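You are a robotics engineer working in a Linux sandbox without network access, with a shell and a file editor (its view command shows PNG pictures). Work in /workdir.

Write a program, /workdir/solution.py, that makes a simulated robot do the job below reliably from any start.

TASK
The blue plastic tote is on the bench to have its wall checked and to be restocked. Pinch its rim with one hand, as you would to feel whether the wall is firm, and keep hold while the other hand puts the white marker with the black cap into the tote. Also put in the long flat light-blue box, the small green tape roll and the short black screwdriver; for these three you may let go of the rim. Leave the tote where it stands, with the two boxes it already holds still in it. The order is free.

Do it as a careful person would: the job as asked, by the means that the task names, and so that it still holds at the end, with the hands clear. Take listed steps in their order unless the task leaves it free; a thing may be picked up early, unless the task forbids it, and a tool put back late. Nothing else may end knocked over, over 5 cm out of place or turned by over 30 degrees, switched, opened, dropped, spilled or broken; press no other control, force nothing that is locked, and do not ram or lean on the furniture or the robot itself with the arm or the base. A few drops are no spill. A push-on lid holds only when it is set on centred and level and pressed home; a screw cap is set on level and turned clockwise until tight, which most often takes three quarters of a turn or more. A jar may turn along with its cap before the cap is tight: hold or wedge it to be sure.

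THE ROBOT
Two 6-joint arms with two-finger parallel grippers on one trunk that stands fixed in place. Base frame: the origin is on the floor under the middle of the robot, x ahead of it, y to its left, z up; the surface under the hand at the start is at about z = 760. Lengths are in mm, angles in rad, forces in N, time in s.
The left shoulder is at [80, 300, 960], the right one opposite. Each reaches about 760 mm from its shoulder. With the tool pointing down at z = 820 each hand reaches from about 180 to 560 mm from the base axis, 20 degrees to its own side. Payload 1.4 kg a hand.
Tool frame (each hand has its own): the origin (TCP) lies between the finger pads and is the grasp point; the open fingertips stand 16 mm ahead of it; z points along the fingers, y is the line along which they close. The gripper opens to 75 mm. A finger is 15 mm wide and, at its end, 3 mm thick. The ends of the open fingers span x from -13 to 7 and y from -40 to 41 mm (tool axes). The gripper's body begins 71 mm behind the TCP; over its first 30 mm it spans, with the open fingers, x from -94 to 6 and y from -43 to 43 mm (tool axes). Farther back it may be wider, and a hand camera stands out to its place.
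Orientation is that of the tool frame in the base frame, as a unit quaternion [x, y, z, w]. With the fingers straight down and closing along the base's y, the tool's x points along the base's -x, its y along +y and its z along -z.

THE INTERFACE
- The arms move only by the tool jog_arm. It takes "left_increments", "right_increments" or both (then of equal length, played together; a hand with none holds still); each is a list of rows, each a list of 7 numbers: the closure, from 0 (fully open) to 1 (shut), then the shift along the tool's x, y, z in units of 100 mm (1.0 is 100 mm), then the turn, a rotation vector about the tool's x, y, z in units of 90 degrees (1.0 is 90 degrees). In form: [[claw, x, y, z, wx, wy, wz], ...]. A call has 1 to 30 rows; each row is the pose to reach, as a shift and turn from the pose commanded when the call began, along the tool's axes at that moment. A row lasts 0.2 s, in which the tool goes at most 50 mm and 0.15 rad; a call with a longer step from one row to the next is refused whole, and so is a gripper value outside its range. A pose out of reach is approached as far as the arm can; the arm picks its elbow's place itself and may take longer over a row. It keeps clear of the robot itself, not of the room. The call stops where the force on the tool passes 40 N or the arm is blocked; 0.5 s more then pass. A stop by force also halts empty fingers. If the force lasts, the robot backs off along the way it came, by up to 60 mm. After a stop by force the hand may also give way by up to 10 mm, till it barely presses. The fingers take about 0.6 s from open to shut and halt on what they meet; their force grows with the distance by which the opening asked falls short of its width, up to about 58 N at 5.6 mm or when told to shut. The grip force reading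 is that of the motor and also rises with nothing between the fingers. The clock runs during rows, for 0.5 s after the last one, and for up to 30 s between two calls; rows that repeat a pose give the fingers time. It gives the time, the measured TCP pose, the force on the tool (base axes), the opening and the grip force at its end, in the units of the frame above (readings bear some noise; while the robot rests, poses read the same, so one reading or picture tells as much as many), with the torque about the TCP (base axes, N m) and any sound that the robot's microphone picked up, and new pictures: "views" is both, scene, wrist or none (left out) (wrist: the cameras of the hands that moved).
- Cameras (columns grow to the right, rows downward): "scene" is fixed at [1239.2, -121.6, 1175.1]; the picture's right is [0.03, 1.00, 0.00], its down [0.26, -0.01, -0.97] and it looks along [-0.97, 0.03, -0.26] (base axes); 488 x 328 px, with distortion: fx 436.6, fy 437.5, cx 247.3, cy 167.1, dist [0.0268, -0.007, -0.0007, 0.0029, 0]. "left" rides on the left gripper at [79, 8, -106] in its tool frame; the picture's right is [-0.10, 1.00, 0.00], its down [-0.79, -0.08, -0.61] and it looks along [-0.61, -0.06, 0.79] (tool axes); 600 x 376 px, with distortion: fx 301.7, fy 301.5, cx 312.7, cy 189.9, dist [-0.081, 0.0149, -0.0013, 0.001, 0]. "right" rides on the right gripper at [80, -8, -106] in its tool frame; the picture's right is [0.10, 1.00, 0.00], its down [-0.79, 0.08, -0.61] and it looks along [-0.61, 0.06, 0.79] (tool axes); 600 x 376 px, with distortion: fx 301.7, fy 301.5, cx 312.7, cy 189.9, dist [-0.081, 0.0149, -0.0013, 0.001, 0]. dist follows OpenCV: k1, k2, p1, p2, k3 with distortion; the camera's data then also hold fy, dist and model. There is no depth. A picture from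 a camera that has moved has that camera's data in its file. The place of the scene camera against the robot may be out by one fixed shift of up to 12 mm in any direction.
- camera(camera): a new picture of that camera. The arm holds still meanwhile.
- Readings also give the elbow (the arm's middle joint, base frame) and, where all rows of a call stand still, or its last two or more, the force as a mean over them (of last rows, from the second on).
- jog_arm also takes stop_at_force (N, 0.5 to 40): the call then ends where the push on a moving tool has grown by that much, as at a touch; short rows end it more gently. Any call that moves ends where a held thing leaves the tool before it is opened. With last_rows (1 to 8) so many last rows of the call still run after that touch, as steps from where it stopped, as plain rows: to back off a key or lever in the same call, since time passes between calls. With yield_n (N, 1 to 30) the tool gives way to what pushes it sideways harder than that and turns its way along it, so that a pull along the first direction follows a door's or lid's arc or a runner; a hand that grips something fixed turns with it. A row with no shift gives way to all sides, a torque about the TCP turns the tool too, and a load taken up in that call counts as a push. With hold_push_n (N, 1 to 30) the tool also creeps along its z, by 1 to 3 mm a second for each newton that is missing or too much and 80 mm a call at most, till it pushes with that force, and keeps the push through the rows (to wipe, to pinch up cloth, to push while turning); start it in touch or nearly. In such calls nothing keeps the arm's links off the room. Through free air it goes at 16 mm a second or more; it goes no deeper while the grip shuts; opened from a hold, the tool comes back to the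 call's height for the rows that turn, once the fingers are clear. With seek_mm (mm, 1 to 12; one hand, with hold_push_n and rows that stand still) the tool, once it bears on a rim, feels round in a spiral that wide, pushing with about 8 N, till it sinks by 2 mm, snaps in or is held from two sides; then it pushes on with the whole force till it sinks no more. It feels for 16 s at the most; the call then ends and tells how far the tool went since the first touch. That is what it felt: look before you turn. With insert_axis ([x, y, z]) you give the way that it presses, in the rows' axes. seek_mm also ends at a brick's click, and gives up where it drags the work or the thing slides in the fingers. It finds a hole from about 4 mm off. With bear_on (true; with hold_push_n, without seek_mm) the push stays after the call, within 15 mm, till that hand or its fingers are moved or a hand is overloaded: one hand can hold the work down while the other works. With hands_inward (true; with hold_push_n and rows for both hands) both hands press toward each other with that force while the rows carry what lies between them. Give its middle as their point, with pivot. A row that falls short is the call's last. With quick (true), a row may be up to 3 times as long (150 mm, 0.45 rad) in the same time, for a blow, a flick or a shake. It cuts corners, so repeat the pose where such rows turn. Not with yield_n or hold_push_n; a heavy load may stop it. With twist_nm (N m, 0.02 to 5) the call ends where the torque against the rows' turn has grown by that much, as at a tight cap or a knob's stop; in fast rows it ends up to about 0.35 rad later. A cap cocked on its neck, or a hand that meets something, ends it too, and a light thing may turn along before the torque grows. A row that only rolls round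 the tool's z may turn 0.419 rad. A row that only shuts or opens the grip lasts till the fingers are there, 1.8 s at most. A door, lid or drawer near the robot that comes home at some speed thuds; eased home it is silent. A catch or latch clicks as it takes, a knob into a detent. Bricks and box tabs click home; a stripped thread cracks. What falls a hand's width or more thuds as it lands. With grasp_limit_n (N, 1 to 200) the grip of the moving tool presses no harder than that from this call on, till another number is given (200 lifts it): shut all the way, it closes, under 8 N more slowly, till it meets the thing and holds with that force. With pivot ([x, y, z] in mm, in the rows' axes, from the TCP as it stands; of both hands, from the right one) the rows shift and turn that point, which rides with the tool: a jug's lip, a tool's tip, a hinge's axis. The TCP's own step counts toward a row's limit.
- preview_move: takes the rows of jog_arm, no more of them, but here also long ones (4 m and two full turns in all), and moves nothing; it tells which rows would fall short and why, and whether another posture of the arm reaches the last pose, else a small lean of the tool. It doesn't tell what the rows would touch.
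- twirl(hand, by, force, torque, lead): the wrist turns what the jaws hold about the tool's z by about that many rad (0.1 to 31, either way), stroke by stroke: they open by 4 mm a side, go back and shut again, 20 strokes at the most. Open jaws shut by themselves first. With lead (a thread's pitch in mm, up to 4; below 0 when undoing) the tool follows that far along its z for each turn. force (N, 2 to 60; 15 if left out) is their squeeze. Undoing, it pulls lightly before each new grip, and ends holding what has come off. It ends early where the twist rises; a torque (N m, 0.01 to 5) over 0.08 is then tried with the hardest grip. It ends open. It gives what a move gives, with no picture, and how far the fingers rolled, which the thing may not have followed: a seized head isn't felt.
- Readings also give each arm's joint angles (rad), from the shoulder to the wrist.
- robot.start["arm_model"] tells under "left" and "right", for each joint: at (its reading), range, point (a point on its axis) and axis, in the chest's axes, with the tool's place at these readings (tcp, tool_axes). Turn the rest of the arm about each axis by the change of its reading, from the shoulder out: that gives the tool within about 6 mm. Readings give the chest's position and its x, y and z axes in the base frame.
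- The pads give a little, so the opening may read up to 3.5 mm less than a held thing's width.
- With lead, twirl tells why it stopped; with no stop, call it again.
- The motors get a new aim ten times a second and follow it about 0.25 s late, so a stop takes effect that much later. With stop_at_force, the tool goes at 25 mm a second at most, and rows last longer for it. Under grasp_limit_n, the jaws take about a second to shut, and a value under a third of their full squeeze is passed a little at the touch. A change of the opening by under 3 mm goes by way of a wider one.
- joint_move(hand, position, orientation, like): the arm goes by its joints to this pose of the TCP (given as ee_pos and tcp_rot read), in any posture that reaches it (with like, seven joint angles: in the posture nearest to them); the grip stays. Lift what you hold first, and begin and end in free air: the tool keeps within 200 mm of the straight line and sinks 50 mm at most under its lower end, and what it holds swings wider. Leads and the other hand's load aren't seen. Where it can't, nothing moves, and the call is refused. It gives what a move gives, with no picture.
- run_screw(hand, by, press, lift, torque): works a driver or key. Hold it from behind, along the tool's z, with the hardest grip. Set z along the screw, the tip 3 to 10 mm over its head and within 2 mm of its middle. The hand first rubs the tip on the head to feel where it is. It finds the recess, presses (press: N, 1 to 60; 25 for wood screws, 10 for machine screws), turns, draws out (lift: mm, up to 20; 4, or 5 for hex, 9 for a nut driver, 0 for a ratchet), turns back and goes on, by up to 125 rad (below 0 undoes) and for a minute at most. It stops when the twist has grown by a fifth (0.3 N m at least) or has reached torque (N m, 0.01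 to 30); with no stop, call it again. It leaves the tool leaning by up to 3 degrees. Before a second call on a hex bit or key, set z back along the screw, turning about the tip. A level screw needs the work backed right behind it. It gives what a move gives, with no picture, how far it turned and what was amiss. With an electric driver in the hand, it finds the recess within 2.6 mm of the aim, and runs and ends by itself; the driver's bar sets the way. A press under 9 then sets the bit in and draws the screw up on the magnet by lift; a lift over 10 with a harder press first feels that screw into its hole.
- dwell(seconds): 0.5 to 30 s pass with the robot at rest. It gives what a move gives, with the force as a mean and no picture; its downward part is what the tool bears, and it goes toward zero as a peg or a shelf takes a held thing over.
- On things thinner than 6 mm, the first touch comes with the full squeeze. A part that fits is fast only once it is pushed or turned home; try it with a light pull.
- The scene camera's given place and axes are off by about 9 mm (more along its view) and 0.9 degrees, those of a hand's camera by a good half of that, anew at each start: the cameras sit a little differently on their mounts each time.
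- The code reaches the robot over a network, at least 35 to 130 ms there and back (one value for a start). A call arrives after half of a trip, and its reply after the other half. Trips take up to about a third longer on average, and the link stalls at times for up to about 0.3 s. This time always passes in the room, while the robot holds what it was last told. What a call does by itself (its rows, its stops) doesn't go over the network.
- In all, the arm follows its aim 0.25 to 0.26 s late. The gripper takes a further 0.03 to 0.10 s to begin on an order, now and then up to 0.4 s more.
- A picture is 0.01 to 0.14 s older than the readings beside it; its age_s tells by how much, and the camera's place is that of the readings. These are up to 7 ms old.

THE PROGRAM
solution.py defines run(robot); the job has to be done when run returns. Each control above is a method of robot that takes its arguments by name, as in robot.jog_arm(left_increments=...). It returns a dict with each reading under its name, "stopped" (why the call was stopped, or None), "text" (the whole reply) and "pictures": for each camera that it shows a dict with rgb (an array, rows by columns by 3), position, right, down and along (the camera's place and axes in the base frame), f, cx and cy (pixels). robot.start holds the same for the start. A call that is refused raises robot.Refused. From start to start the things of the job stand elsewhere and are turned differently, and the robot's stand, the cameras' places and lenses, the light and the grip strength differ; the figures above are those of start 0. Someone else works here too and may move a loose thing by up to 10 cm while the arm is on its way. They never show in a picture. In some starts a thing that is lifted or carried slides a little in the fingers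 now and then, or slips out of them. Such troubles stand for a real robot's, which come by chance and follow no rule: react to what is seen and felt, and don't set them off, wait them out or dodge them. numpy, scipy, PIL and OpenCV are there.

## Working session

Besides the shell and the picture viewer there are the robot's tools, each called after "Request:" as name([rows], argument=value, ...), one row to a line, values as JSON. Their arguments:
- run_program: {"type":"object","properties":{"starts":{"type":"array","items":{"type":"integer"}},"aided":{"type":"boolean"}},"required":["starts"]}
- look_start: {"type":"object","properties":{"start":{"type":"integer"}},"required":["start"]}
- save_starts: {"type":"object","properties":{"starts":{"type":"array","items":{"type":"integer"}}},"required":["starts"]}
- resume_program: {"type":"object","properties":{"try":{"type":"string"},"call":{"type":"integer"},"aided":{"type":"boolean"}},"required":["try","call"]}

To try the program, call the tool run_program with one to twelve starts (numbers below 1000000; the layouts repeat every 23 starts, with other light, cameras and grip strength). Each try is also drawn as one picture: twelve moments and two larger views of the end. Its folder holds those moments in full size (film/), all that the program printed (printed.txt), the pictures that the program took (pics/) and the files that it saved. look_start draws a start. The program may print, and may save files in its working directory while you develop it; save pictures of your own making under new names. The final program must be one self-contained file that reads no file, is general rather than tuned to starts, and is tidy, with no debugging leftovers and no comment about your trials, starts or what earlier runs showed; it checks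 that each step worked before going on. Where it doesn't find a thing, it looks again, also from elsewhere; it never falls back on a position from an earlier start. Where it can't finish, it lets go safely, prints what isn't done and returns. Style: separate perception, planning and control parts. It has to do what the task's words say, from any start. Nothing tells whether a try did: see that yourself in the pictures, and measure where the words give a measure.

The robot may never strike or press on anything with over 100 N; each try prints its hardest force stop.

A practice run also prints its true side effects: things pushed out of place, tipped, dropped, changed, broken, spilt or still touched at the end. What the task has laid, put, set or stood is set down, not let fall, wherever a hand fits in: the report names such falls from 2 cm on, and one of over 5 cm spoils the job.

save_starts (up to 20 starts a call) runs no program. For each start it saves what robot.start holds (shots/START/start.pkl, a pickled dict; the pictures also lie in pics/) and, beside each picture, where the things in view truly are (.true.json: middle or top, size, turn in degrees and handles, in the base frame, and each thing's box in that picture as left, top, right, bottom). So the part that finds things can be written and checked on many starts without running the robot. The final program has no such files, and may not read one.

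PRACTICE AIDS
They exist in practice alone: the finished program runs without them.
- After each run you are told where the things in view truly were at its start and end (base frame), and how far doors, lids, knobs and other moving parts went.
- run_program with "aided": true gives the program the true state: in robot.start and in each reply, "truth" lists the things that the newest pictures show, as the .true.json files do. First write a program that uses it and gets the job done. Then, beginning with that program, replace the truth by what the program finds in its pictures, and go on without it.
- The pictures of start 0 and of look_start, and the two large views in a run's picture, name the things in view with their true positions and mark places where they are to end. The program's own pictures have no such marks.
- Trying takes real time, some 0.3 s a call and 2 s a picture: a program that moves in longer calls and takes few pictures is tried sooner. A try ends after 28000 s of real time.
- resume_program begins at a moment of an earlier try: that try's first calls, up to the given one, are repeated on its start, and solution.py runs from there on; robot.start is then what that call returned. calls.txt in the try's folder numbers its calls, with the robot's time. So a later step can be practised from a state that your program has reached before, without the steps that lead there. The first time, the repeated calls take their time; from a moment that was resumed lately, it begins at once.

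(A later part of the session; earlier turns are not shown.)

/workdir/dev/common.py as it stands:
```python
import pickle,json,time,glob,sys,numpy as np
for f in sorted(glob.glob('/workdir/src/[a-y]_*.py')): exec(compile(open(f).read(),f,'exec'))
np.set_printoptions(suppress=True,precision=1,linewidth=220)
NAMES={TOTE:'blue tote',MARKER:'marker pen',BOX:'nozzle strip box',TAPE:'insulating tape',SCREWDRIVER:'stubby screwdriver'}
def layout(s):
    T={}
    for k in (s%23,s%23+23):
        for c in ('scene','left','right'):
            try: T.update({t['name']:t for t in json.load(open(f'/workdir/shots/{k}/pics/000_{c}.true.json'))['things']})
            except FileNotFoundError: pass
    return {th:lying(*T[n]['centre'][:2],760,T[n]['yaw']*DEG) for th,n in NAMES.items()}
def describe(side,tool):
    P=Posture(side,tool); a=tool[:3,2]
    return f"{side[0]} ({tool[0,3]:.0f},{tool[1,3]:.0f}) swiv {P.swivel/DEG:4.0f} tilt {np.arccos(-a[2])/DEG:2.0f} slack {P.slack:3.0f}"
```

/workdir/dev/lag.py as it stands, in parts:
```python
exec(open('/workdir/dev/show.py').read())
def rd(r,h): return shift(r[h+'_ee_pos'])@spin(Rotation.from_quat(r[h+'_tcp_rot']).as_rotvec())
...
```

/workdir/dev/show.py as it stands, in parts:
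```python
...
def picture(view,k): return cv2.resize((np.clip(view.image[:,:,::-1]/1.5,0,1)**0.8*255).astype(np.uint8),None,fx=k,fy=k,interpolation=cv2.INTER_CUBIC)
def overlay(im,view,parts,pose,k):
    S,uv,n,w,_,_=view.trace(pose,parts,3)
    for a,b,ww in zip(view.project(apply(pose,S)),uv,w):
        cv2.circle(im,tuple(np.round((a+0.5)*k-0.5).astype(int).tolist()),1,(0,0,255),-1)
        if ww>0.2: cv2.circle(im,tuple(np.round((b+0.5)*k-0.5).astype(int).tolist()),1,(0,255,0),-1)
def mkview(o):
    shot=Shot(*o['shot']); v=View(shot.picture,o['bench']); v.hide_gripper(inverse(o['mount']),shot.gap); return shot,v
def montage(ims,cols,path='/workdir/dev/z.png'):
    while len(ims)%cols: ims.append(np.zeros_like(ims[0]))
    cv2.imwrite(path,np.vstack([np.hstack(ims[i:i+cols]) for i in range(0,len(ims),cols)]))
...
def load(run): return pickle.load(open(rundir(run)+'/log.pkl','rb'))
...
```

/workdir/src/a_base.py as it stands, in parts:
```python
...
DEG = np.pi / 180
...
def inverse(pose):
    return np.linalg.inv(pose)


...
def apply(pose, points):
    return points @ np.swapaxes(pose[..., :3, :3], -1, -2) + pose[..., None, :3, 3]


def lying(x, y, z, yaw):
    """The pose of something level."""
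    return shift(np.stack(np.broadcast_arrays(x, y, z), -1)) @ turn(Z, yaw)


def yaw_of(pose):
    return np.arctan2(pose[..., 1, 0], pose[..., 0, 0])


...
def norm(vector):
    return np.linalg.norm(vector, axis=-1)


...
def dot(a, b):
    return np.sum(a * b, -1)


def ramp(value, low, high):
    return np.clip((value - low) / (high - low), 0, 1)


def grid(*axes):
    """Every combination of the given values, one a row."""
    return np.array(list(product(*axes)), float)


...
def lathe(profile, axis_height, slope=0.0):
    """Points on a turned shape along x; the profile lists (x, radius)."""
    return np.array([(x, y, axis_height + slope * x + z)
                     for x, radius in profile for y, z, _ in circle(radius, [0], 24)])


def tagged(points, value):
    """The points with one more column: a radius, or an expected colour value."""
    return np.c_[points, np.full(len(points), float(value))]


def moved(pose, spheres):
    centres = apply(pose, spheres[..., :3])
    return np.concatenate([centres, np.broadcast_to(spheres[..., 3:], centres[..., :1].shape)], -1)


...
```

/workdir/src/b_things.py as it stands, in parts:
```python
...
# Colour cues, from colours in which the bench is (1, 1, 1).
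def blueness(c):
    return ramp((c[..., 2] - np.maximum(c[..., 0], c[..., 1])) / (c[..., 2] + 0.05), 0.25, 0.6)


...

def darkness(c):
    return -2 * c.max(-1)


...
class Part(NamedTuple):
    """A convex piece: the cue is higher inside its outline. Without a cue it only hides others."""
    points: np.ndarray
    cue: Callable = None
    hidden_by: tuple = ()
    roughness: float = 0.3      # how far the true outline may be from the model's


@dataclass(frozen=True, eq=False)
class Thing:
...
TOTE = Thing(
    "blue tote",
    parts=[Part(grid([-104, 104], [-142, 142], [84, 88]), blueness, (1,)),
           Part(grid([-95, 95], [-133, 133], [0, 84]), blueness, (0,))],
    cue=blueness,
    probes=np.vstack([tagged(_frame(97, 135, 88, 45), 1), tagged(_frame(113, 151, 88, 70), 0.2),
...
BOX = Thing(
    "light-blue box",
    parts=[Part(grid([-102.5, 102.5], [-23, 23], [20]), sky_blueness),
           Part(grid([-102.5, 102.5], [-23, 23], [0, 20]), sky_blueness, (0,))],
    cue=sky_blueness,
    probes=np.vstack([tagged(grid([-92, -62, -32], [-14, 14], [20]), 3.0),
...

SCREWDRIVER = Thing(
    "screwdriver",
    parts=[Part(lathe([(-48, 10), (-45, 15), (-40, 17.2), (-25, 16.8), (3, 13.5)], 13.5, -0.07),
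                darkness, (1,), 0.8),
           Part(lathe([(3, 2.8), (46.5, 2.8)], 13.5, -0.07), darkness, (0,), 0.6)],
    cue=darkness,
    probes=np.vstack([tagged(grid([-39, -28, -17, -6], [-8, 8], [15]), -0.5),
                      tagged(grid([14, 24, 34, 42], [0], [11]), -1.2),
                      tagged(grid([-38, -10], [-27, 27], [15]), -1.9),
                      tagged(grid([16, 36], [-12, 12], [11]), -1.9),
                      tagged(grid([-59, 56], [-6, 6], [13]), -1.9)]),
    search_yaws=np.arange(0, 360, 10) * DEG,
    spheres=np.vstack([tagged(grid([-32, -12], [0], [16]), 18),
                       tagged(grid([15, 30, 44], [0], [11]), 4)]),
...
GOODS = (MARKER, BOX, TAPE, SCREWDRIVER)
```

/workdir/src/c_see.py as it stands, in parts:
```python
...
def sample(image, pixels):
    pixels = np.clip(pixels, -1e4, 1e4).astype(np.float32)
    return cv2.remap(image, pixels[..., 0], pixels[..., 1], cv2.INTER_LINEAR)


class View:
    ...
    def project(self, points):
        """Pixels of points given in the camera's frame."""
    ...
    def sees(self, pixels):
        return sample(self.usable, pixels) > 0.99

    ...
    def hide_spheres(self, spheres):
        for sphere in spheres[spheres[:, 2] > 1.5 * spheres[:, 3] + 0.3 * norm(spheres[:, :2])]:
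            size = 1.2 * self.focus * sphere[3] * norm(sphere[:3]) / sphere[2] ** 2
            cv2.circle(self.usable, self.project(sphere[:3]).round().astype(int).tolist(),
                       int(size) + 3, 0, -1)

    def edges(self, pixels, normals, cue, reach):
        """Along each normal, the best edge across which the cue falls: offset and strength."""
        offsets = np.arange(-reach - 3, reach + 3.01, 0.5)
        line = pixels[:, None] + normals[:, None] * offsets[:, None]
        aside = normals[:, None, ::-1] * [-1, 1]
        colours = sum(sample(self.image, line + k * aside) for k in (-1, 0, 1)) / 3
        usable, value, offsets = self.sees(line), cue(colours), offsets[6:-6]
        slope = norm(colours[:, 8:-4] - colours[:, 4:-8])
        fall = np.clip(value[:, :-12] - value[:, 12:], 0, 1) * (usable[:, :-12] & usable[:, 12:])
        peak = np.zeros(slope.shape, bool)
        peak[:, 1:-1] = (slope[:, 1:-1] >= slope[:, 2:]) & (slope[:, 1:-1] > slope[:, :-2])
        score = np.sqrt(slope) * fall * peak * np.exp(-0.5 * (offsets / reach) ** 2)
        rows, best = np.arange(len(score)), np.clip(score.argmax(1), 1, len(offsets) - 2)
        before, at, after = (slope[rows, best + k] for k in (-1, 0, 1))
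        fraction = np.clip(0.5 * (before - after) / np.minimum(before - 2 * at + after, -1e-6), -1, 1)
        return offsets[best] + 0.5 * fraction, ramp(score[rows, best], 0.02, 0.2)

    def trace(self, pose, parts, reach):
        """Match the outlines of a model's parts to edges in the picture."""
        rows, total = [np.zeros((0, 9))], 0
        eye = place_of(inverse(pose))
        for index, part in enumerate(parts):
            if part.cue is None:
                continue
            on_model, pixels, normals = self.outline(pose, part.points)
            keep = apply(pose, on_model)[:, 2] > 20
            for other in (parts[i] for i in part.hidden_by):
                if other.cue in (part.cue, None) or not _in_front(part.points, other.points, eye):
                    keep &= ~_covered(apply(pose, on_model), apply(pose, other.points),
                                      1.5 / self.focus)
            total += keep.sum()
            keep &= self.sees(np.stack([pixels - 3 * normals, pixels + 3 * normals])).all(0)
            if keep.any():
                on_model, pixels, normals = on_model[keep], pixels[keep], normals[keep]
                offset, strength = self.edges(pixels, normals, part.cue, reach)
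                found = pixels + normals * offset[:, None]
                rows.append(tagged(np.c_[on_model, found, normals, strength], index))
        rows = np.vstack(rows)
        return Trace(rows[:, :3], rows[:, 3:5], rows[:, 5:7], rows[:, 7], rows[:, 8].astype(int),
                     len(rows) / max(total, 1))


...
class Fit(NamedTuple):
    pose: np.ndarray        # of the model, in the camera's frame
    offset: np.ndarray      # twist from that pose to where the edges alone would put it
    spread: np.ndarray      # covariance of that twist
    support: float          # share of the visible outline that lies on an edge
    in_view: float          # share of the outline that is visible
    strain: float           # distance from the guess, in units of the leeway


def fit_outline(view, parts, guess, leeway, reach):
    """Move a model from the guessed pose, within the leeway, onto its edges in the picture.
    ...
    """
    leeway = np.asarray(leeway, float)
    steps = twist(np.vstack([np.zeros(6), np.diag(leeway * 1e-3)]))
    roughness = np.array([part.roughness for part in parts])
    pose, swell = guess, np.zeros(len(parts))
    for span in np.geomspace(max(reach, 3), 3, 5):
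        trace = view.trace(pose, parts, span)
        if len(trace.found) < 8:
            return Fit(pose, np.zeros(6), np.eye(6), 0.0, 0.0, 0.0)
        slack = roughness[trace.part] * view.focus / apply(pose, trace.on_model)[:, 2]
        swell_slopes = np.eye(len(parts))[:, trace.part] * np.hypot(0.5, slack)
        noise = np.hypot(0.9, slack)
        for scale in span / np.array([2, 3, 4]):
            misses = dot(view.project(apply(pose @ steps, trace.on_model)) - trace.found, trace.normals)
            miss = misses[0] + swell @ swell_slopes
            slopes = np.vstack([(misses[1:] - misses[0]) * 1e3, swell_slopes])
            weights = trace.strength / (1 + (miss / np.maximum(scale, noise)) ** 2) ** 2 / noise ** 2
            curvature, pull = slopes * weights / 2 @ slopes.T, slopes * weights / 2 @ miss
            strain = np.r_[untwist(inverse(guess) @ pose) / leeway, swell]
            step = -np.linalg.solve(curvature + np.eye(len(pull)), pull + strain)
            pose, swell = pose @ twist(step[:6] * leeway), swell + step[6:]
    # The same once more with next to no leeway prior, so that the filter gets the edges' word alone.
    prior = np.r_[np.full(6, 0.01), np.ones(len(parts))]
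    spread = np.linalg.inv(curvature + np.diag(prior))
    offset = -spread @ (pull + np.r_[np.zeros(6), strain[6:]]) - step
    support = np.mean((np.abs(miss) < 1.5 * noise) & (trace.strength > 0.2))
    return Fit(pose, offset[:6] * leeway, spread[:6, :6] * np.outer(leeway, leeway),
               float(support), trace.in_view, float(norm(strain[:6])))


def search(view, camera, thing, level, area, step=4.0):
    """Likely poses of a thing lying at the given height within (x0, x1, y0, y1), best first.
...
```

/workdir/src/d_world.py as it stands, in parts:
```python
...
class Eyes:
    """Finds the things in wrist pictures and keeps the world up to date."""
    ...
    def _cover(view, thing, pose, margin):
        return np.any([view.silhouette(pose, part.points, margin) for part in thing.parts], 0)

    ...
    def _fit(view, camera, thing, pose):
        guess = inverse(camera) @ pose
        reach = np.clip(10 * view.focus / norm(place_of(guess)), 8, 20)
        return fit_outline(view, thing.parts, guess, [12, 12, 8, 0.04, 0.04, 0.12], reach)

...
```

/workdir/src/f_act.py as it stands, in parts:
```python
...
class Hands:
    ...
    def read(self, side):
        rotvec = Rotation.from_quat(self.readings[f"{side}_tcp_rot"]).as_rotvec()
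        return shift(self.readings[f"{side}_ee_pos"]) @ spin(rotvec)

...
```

View /workdir/dev/z.png

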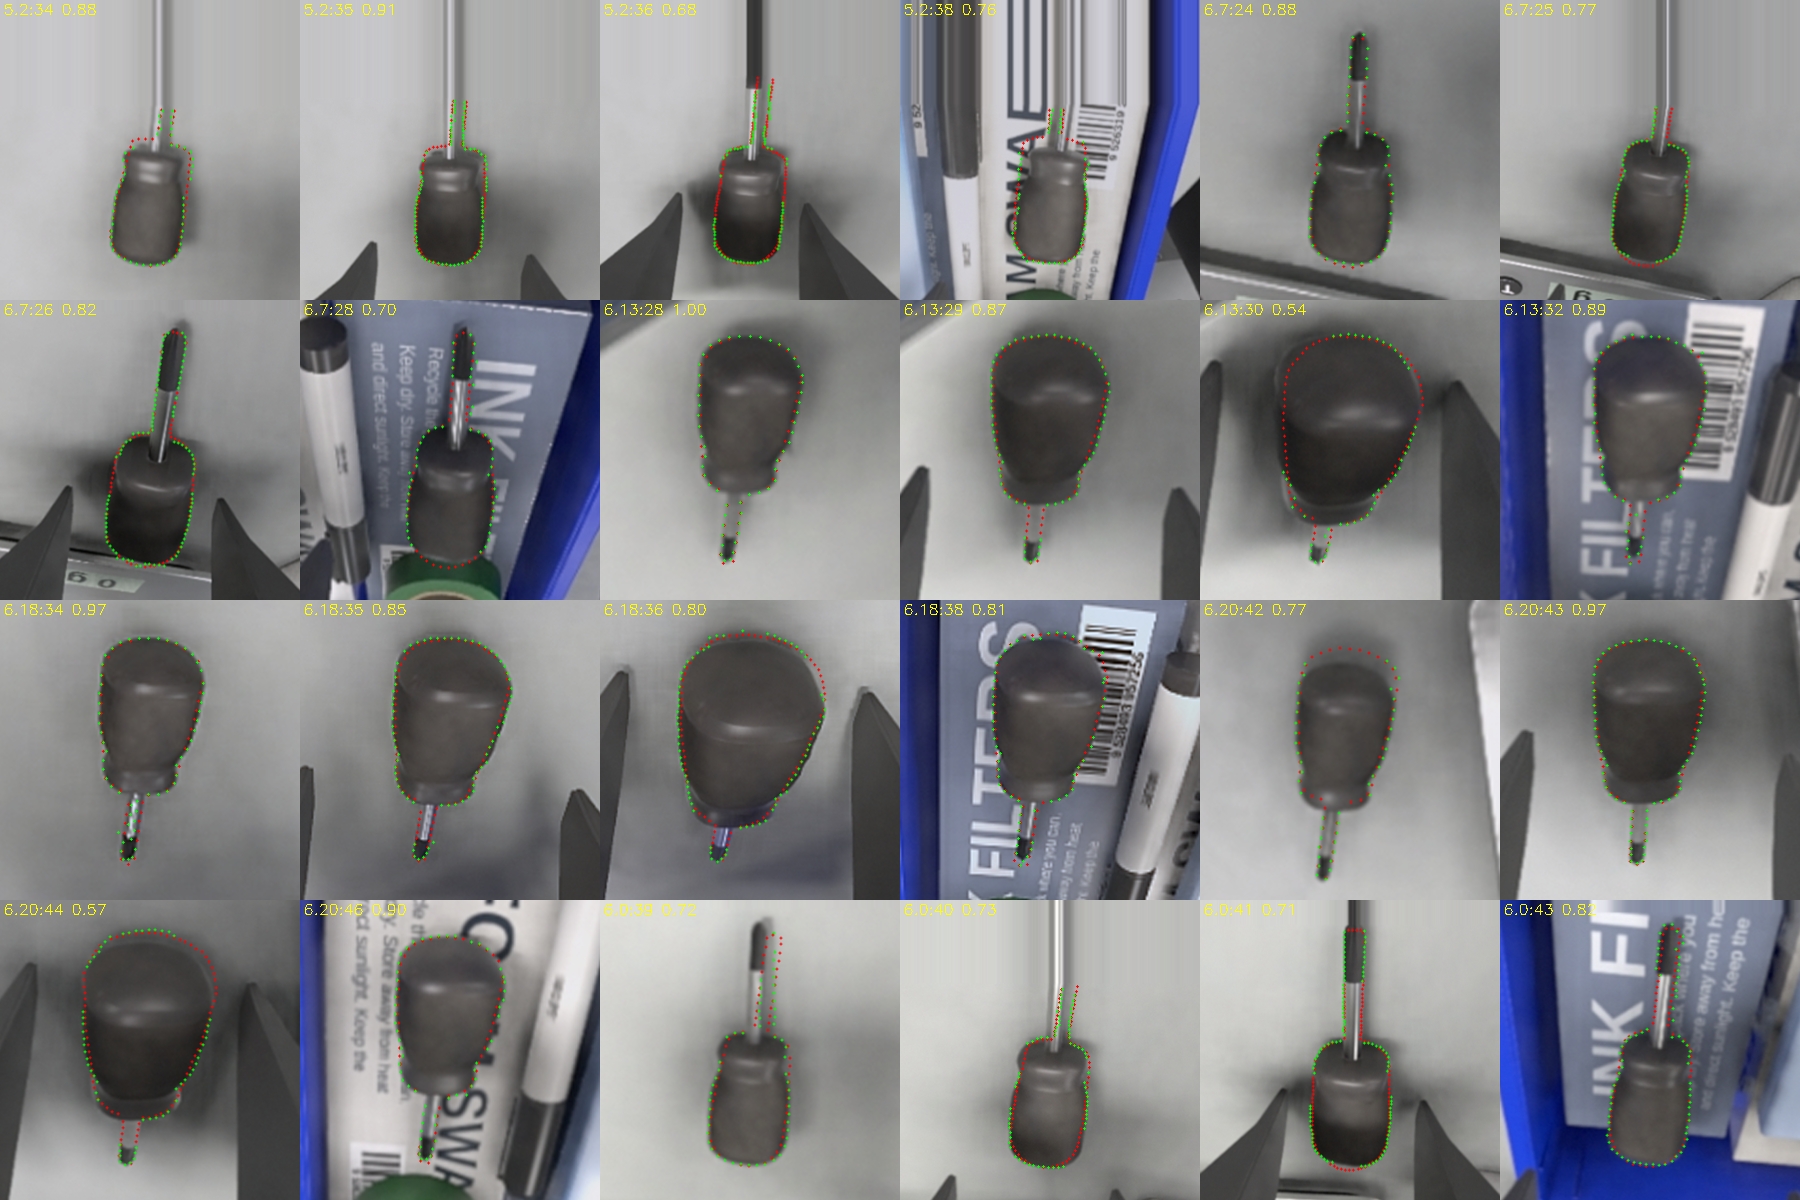

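```bash
cd /workdir; cat > dev/sdfit.py <<'E'
exec(open('/workdir/dev/show.py').read())
from scipy.optimize import minimize
V=[]
for run in ['5.2','6.7','6.13','6.18','6.20','6.0']:
    log=load(run); name='screwdriver'
    c=[i for i,o in enumerate(log['obs']) if o['wanted']==[name] and name in o['poses']]
    for i in c[-4:]:
        o=log['obs'][i]; shot,v=mkview(o); V.append([v,inverse(o['tool']@o['mount'])@o['poses'][name],f'{run}:{i}'])
def parts(p):
    r0,x1,r1,r2,r3,x4,r4,c0,c1,rc,t0,rt=p; h,s=13.5,-.07
    return [Part(lathe([(-47.5,r0),(x1,r1),(-36,r2),(-22,r3),(x4,r4)],h,s),darkness,(1,),0.8),
            Part(lathe([(c0,rc),(c1-2,rc),(c1,rc-2)],h,s),darkness,(0,),0.6),
            Part(lathe([(t0,rt),(43,rt),(47.5,1)],h,s),darkness,(),0.4)]
p=np.array([9,-44,15.5,17,16.5,-8,12.5,-5,3,13,29,3.])
def refit(p):
    for e in V: f=fit_outline(e[0],parts(p),e[1],[12,12,8,.04,.04,.12],12); e[1]=f.pose; e[3:]=[f.support]
def cost(p):
    c=[]
    for v,P,*_ in V:
        t=v.trace(P,parts(p),5); m=dot(v.project(apply(P,t.on_model))-t.found,t.normals)*apply(P,t.on_model)[:,2]/v.focus
        c.append(np.mean(np.where(t.strength>.2,m*m/(m*m+1),1)))
    return np.mean(c)
for it in range(6):
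    refit(p); best=cost(p)
    for rep in range(2):
      for k in range(len(p)):
        for d in (.8,-.8,.3,-.3):
            q=p.copy(); q[k]+=d; c=cost(q)
            if c<best: best,p=c,q
    print(it,round(best,3),p,np.mean([e[3] for e in V]).round(2),flush=True)
refit(p); ims=[]
for v,P,n,s in V:
    ps=parts(p); uv=v.project(apply(P,np.vstack([q.points for q in ps]))); c0=(uv.min(0)+uv.max(0))/2; k=150/((uv.max(0)-uv.min(0)).max()*0.65)
    im=picture(v,k); overlay(im,v,ps,P,k); im=cv2.getRectSubPix(im,(200,260),tuple((c0*k).tolist())); cv2.putText(im,f'{n} {s:.2f}',(3,14),0,.5,(0,255,255),1); ims.append(im)
montage(ims,8)
E
time python dev/sdfit.py; grep -h -A1 'n4 d\[0. 0. 0.\]' runs/006_*/trace.txt | grep -o 'gap [0-9.]* ff [12][0-9]' | sort | awk '{print $2}' | tr '\n' ' '
```

```text
0 0.259 [ 10.1 -44.2  16.   17.5  17.   -6.9  13.6  -3.1   2.8  13.3  31.2   2.7] 0.84
1 0.244 [ 10.1 -44.2  16.   17.5  17.   -7.2  13.3  -3.1   2.8  13.3  31.2   2.7] 0.86
2 0.243 [ 10.1 -44.2  16.   17.5  17.   -7.2  13.3  -3.1   2.8  13.3  31.2   2.7] 0.86
3 0.244 [ 10.4 -44.2  16.   17.5  17.   -7.2  13.3  -3.1   2.8  13.3  31.2   2.7] 0.86
4 0.238 [ 10.4 -43.9  16.3  17.5  17.   -6.9  13.3  -3.1   2.8  13.3  31.2   2.7] 0.86
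5 0.241 [ 10.1 -43.9  16.3  17.5  17.   -6.9  13.3  -3.1   2.8  13.3  31.2   2.7] 0.86
11.0 11.1 11.2 11.4 11.7 15.8 15.8 15.9 15.9 15.9 15.9 16.0 16.0 16.3 16.3 34.7 34.7 34.8 34.9 34.9 34.9 35.0 35.0 35.1 35.1 45.5 45.5 45.5 45.5 45.5 45.5 45.5 45.5 45.7 45.7 46.8 46.8 59.4 59.4 59.7 59.7 60.5 60.5 60.8 60.8 61.3 61.3 61.3 
real	0m44.396s
user	0m44.326s
sys	0m0.205s
```

View /workdir/dev/z.png

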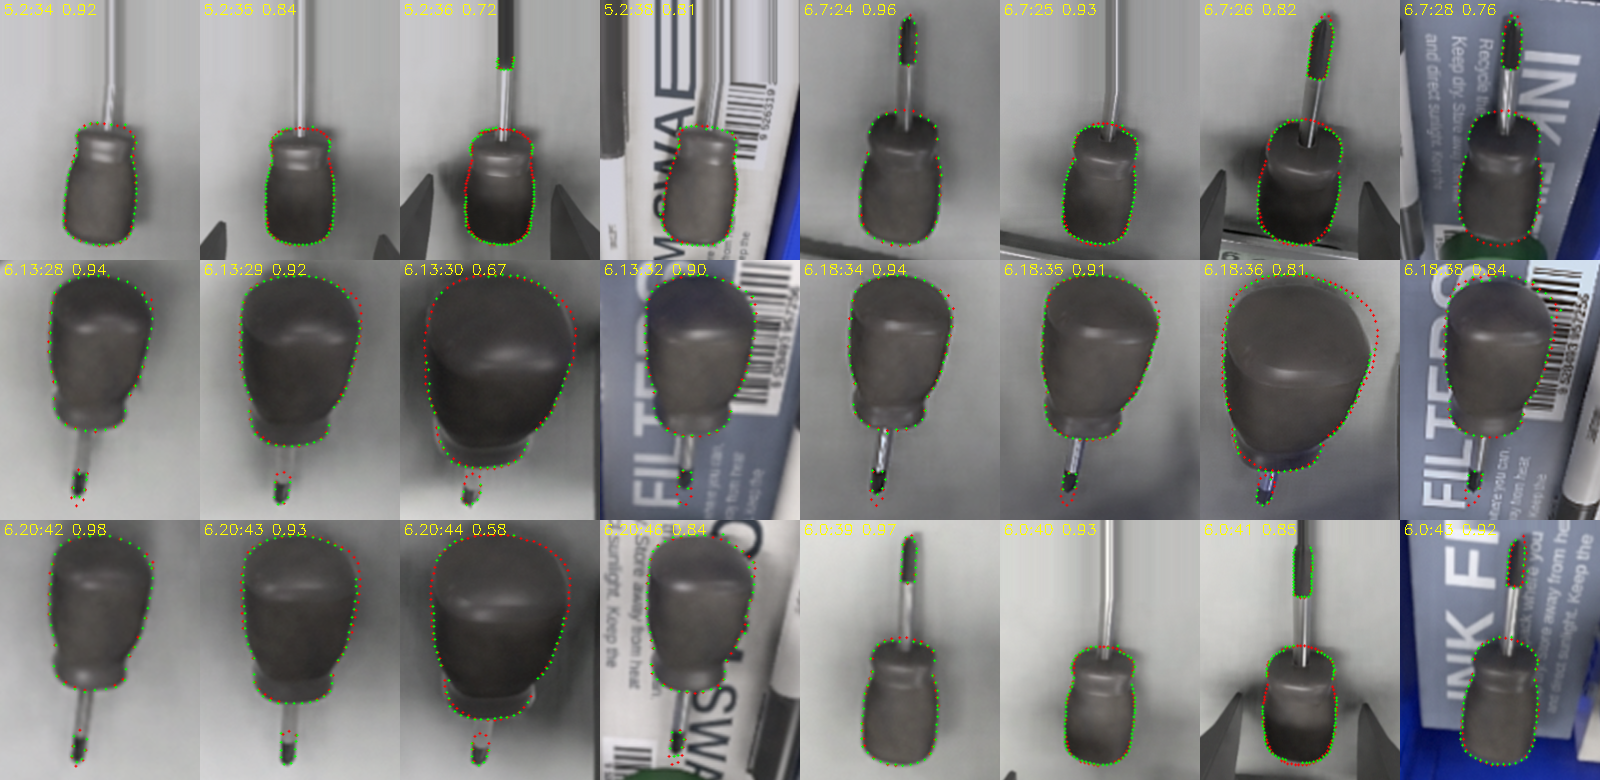

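```bash
cd /workdir; python - <<'E'
s=open('src/b_things.py').read()
s=s.replace('''def blueness(c):
    return ramp((c[..., 2] - np.maximum(c[..., 0], c[..., 1])) / (c[..., 2] + 0.05), 0.25, 0.6)
''','''def blueness(c):
    return ramp((c[..., 2] - np.maximum(c[..., 0], c[..., 1])) / (c[..., 2] + 0.05), 0.2, 0.5)
''')
s=s.replace('''def darkness(c):
    return -2 * c.max(-1)
''','''def darkness(c):
    return -np.log(c.max(-1) + 0.05)
''')
s=s.replace('''    roughness: float = 0.3      # how far the true outline may be from the model's
''','''    roughness: float = 0.3      # how far the true outline may be from the model's
    contrast: float = 0.0       # the least by which the cue falls across the outline
''')
s=s.replace('''    parts=[Part(grid([-104, 104], [-142, 142], [84, 88]), blueness, (1,)),
           Part(grid([-95, 95], [-133, 133], [0, 84]), blueness, (0,))],''','''    parts=[Part(grid([-104, 104], [-142, 142], [84, 88]), blueness, (1,), contrast=0.4),
           Part(grid([-95, 95], [-133, 133], [0, 84]), blueness, (0,), contrast=0.4)],''')
a=s.index('SCREWDRIVER = Thing('); b=s.index('    search_yaws=np.arange(0, 360, 10) * DEG,')
s=s[:a]+'''SCREWDRIVER = Thing(
    "screwdriver",
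    parts=[Part(lathe([(-47.5, 10), (-44, 16), (-36, 17.5), (-22, 17), (-7, 13.3)], 13.5, -0.07),
                darkness, (1,), 0.8),
           Part(lathe([(-3, 13.3), (1, 13.3), (3, 11.3)], 13.5, -0.07), darkness, (0,), 0.6),
           Part(lathe([(31, 2.7), (43, 2.7), (47.5, 1)], 13.5, -0.07), darkness, (0, 1), 0.4)],
    cue=darkness,
    probes=np.vstack([tagged(grid([-39, -28, -17, -6], [-8, 8], [15]), 1.1),
                      tagged(grid([35, 41], [0], [11]), 0.7),
                      tagged(grid([-38, -10], [-27, 27], [15]), 0.05),
                      tagged(grid([16, 36], [-12, 12], [11]), 0.05),
                      tagged(grid([-59, 56], [-6, 6], [13]), 0.05)]),
'''+s[b:]
open('src/b_things.py','w').write(s)

s=open('src/c_see.py').read()
s=s.replace('def edges(self, pixels, normals, cue, reach):','def edges(self, pixels, normals, part, reach):')
s=s.replace('usable, value, offsets = self.sees(line), cue(colours), offsets[6:-6]','usable, value, offsets = self.sees(line), part.cue(colours), offsets[6:-6]')
s=s.replace('''        fall = np.clip(value[:, :-12] - value[:, 12:], 0, 1) * (usable[:, :-12] & usable[:, 12:])
''','''        fall = ramp(value[:, :-12] - value[:, 12:], part.contrast, 1) * (usable[:, :-12] & usable[:, 12:])
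''')
s=s.replace('self.edges(pixels, normals, part.cue, reach)','self.edges(pixels, normals, part, reach)')
s=s.replace('''    in_view: float          # share of the outline that is visible
    strain: float           # distance from the guess, in units of the leeway
''','''    weakest: float          # the same, for the worst of the model's four sides
    in_view: float          # share of the outline that is visible
    strain: float           # distance from the guess, in units of the leeway
''')
s=s.replace('return Fit(pose, np.zeros(6), np.eye(6), 0.0, 0.0, 0.0)','return Fit(pose, np.zeros(6), np.eye(6), 0.0, 0.0, 0.0, 0.0)')
s=s.replace('''    support = np.mean((np.abs(miss) < 1.5 * noise) & (trace.strength > 0.2))
    return Fit(pose, offset[:6] * leeway, spread[:6, :6] * np.outer(leeway, leeway),
               float(support), trace.in_view, float(norm(strain[:6])))
''','''    on_edge = (np.abs(miss) < 1.5 * noise) & (trace.strength > 0.2)
    side = np.round(np.arctan2(slopes[1] / leeway[1], slopes[0] / leeway[0]) / (90 * DEG)) % 4
    weakest = min((on_edge[side == k].sum() + 2) / ((side == k).sum() + 2) for k in range(4))
    return Fit(pose, offset[:6] * leeway, spread[:6, :6] * np.outer(leeway, leeway),
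               on_edge.mean(), weakest, trace.in_view, norm(strain[:6]))


def likeness(view, thing, pose):
    """How well the colours on and round a thing at this pose agree with its own; 1 at best."""
    pixels = view.project(apply(pose, thing.probes[:, :3]))[None]
    seen, expected = view.sees(pixels)[0], thing.probes[:, 3]
    error = (thing.cue(sample(view.image, pixels))[0] - expected) / np.ptp(expected)
    groups = [seen & (expected == value) for value in set(expected)]
    return min([np.mean(1 / (1 + (3 * error[group]) ** 2)) for group in groups if group.any()], default=0)
''')
open('src/c_see.py','w').write(s)
E
cat > dev/cand.py <<'E'
exec(open('/workdir/dev/show.py').read())
from multiprocessing import Pool
def truth_pose(o,th,last):
    for t in o['truth'] or []: last[t['name']]=t
    t=last.get(NAMES[th]); return None if t is None else lying(t['centre'][0],t['centre'][1],t['foot_top_z'][0],t['yaw']*DEG)
def work(run):
    log=load(run); last={}; rows=[]
    for o in log['obs'][:6]: truth_pose(o,TOTE,last)
    for i,o in enumerate(log['obs']):
        truth_pose(o,TOTE,last)
        shot,v=mkview(o); cam=o['tool']@o['mount']
        if o['held'] or shot.read[2,3]<900 or TOTE.name not in o['poses']: continue
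        v.hide_spheres(moved(inverse(cam),shot.other_arm)); us=v.usable.copy()
        tote=Eyes._cover(v,TOTE,inverse(cam)@o['poses'][TOTE.name],2)
        for th in (TOTE,)+GOODS:
            P=truth_pose(o,th,last)
            if P is None: continue
            for level in (760,826)[:1 if th is TOTE else 2]:
                if level==826 and not o['wanted']==[th.name]: continue
                v.usable=us if th is TOTE else us*(~tote if level==760 else tote)
                here=abs(P[2,3]-level)<20
                for Q,ncc in search(v,cam,th,level,Eyes.BENCH_AREA):
                    f=Eyes._fit(v,cam,th,Q); W=cam@f.pose
                    ang=0 if th.round else abs(np.sin((yaw_of(W)-yaw_of(P))/(1 if th in(TOTE,BOX) else 2)))
                    ok=here and norm(W[:2,3]-P[:2,3])<38 and ang<.3
                    rows.append(dict(run=run,i=i,th=th.name,level=level,ok=ok,ncc=ncc,fit=tuple(f),like=likeness(v,th,f.pose),W=W,d=norm(W[:2,3]-P[:2,3]),
                        cues=th.cue(sample(v.image,v.project(apply(f.pose,th.probes[:,:3]))[None]))[0],seen=v.sees(v.project(apply(f.pose,th.probes[:,:3]))[None])[0]))
    return rows
if __name__=='__main__':
    with Pool(2) as p: R=sum(p.map(work,sys.argv[1:],1),[])
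    pickle.dump(R,open('/workdir/dev/cand.pkl','wb'))
E
cat > dev/cand2.py <<'E'
exec(open('/workdir/dev/show.py').read())
np.set_printoptions(precision=2)
R=pickle.load(open('/workdir/dev/cand.pkl','rb'))
for th in (TOTE,)+GOODS:
  for level in (760,826):
    rs=[r for r in R if r['th']==th.name and r['level']==level and Fit(*r['fit']).in_view>(0.3 if th is TOTE else .6)]
    if not rs: continue
    F=lambda r:[r['ncc'],Fit(*r['fit']).support,Fit(*r['fit']).weakest,r['like'],Fit(*r['fit']).strain]
    best={}
    for r in rs:
        if r['ok'] and (r['run'],r['i']) not in best or r['ok'] and F(r)[1]+F(r)[2]>sum(F(best[r['run'],r['i']])[1:3]): best[r['run'],r['i']]=r
    T=np.array([F(r) for r in best.values()]).reshape(-1,5); N=np.array([F(r) for r in rs if not r['ok']]).reshape(-1,5)
    print(th.name,level,len(T),len(N))
    if len(T): print('   true p5',np.percentile(T,5,0),'p25',np.percentile(T,25,0),'p50',np.median(T,0))
    if len(N):
        fs=sorted([r for r in rs if not r['ok']],key=lambda r:-np.prod(F(r)[1:4]))
        for r in fs[:3]: print('   false',np.array(F(r)),r['run'],r['i'],r['W'][:3,3].round(),round(r['d']))
    if len(T) and level==760:
        c=np.array([np.where(r['seen'],r['cues'],np.nan) for r in best.values()]); print('   exp',th.probes[:,3][:26]); print('   med',np.nanmedian(c,0)[:26].round(1))
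E
time python dev/cand.py 5.2 6.0 6.7 6.11 6.13 6.18 6.20; python dev/cand2.py
```

```text
blue tote 760 77 78
   true p5 [0.52 0.66 0.23 0.44 0.39] p25 [0.62 0.75 0.44 0.53 0.58] p50 [0.72 0.85 0.69 0.63 0.91]
   false [0.5  0.63 0.29 0.6  0.92] 6.18 9 [361. -77. 759.] 85
   false [0.51 0.55 0.16 0.68 2.35] 6.0 43 [ 509. -124.  764.] 54
   false [0.68 0.84 0.11 0.62 1.39] 6.7 18 [516.  55. 763.] 55
   exp [1.  1.  1.  1.  1.  1.  1.  1.  1.  1.  1.  1.  1.  1.  1.  1.  1.  1.  1.  1.  1.  1.  1.  1.  0.2 0.2]
   med [1. 1. 1. 1. 1. 1. 1. 1. 1. 1. 1. 1. 1. 1. 1. 1. 1. 1. 1. 1. 1. 1. 1. 1. 0. 0.]
marker 760 20 292
   true p5 [0.83 0.89 0.79 0.33 0.37] p25 [0.87 0.94 0.86 0.59 0.48] p50 [0.89 0.98 0.95 0.61 0.62]
   false [0.8  0.71 0.67 0.65 0.68] 5.2 33 [ 702. -345.  756.] 445
   false [0.83 0.69 0.58 0.73 1.13] 5.2 32 [ 697. -343.  755.] 440
   false [0.77 0.89 0.75 0.39 0.36] 6.0 24 [ 719. -475.  759.] 335
   exp [0.5 0.5 0.5 0.5 0.5 1.  1.  2.5 2.5 2.5 2.5 2.5 1.9 1.9 1.9 1.9 1.9 1.9 1.9 1.9 1.9 1.9]
   med [1.2 0.8 0.8 0.8 0.8 0.8 1.  2.7 2.7 2.7 2.7 2.7 1.8 1.6 1.8 1.7 1.8 1.6 1.8 1.7 1.8 1.7]
marker 826 1 46
   true p5 [0.79 0.82 0.64 0.56 0.69] p25 [0.79 0.82 0.64 0.56 0.69] p50 [0.79 0.82 0.64 0.56 0.69]
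   false [0.72 0.6  0.37 0.6  1.3 ] 6.7 9 [603. -79. 826.] 170
   false [0.78 0.38 0.38 0.49 0.31] 6.18 13 [503.  20. 825.] 113
   false [0.75 0.28 0.31 0.67 0.3 ] 5.2 9 [504.  -5. 827.] 297
light-blue box 760 41 239
   true p5 [0.79 0.7  0.3  0.29 0.6 ] p25 [0.83 0.79 0.58 0.37 0.73] p50 [0.86 0.91 0.75 0.53 0.9 ]
   false [0.86 0.91 0.4  0.7  2.43] 6.0 6 [557. 210. 745.] 45
   false [0.78 0.75 0.73 0.43 1.5 ] 6.0 25 [547. 139. 757.] 43
   false [0.87 0.96 0.4  0.57 3.28] 6.0 18 [544. 212. 739.] 39
   exp [3.  3.  3.  3.  3.  3.  3.6 3.6 3.6 3.6 3.6 3.6 3.6 3.6 2.  2.  2.  2.  2.  2.  2.  2.  2.  2.  2.  2. ]
   med [2.8 2.8 2.9 2.9 2.8 2.9 2.8 2.9 3.1 3.1 3.2 3.2 3.3 3.3 1.9 1.9 1.7 1.8 1.6 1.8 1.6 1.8 1.6 1.8 1.7 1.7]
light-blue box 826 5 25
   true p5 [0.81 0.78 0.73 0.25 0.88] p25 [0.84 0.95 0.91 0.35 0.93] p50 [0.85 0.96 0.93 0.36 1.34]
   false [0.68 0.57 0.39 0.22 1.92] 6.7 14 [554.  27. 819.] 293
   false [0.62 0.49 0.5  0.18 0.8 ] 6.0 25 [ 599. -106.  830.] 292
   false [0.72 0.49 0.37 0.24 1.38] 6.7 14 [542.  -1. 826.] 319
tape roll 760 38 1
   true p5 [0.63 0.85 0.61 0.71 0.23] p25 [0.76 0.91 0.77 0.91 0.38] p50 [0.85 1.   1.   0.99 0.52]
   false [0.5  1.   1.   0.43 1.56] 6.18 9 [424. 420. 771.] 40
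   exp [1. 1. 1. 1. 1. 1. 1. 1. 1. 1. 1. 1. 0. 0. 0. 0. 0. 0. 0. 0. 0. 0. 0. 0. 0. 0.]
   med [1. 1. 1. 1. 1. 1. 1. 1. 1. 1. 1. 1. 0. 0. 0. 0. 0. 0. 0. 0. 0. 0. 0. 0. 0. 0.]
tape roll 826 6 0
   true p5 [0.73 0.88 0.67 0.85 0.42] p25 [0.73 0.91 0.78 0.88 0.45] p50 [0.82 0.93 0.86 0.94 0.48]
screwdriver 760 40 292
   true p5 [0.77 0.54 0.3  0.13 0.39] p25 [0.79 0.79 0.61 0.28 0.62] p50 [0.81 0.89 0.75 0.5  0.88]
   false [0.85 0.89 0.88 0.56 0.87] 6.0 9 [ 561. -391.  765.] 65
   false [0.83 0.81 0.8  0.51 0.85] 6.0 6 [ 554. -391.  765.] 59
   false [0.8  0.75 0.8  0.49 0.77] 5.2 33 [ 501. -476.  762.] 39
   exp [1.1  1.1  1.1  1.1  1.1  1.1  1.1  1.1  0.7  0.7  0.05 0.05 0.05 0.05 0.05 0.05 0.05 0.05 0.05 0.05 0.05 0.05]
   med [ 1.1  1.1  1.   0.8  1.   0.9  0.9  0.8  1.   1.   0.1  0.2  0.2  0.2  0.1 -0.   0.  -0.1  0.2  0.2 -0.1 -0.1]
screwdriver 826 5 53
   true p5 [0.68 0.44 0.36 0.18 0.89] p25 [0.71 0.61 0.38 0.31 1.07] p50 [0.76 0.76 0.5  0.36 1.12]
   false [0.85 0.6  0.41 0.57 0.91] 6.13 27 [ 440. -130.  822.] 262
   false [0.84 0.51 0.4  0.63 0.68] 6.18 34 [479. -58. 826.] 225
   false [0.83 0.55 0.33 0.53 0.7 ] 6.20 46 [463. -13. 825.] 85
real	0m59.618s
user	1m36.568s
sys	0m3.115s
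```

```bash
cd /workdir; grep -h 'in hand' runs/00[56]_*/trace.txt | sort | cut -c13-; python - <<'E'
exec(open('/workdir/dev/common.py').read())
L=[layout(s) for s in range(23)]
for th in (TOTE,)+GOODS:
    P=np.array([l[th][:2,3] for l in L]); print(th.name,P.min(0),P.max(0))
E
```

```text
light-blue box [ 1.2 -0.  -1.9] [ 0.   0.4 -0.1]
light-blue box [-0.2 -0.  -1.8] [-0.1  0.1 -0.1]
light-blue box [-1.8  0.3 -0.7] [-0.1 -0.   0.4]
light-blue box [-3.2 -0.1 -4.4] [-0.1 -1.5 -0.1]
light-blue box [-4.9 -0.1  1.3] [ 0.   0.6 -0.5]
light-blue box [0. 0. 0.] [0. 0. 0.]
light-blue box [12.3  0.6 -2.7] [-0.1 -0.6 -0.1]
marker [-0.6  0.1  0.3] [-0.   2.1  0.5]
marker [-0.7  0.2 -2.4] [-0.   0.2  0.1]
marker [-1.4 -0.4  0.1] [ 0.1 -0.7 -0.9]
marker [-4.   0.1 -4.3] [-0.   0.   0.3]
marker [-4.1  0.   0.9] [0.  1.9 0. ]
marker [-5.2  0.  -0.2] [-0.   2.6  0.3]
screwdriver [ 0.3 -0.1 -0.5] [ 0.   0.6 -0.5]
screwdriver [ 0.4 -1.   3. ] [ 0.3 -5.3 -1.9]
screwdriver [ 1.8 -0.2  0.7] [0.1 0.9 0. ]
screwdriver [ 5.5 -0.1 -1.6] [ 0.1 -0.5  0.9]
screwdriver [-0.2  0.2  2. ] [-0.1 -9.   0.1]
screwdriver [-0.3 -0.1 -0.3] [ 0.  -1.  -0.4]
tape roll [ 1.1 -0.   0.8] [-0.1  0.1 -0. ]
tape roll [-0.9  0.1 -0.5] [ 0.4 -0.2  0. ]
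tape roll [-1.  -0.  -0.5] [ 0.4  0.3 -0. ]
tape roll [-1.2  0.1 -0.2] [0.3 0.4 0. ]
tape roll [-1.6 -0.   0.2] [ 0.6 -0.4  0. ]
tape roll [-2.3  0.  -4.4] [-0.   2.8 -0. ]
blue tote [ 412. -116.] [550.  61.]
marker [ 352. -387.] [ 561. -154.]
light-blue box [357. 171.] [592. 397.]
tape roll [335. 265.] [629. 568.]
screwdriver [ 368. -512.] [ 595. -242.]
```

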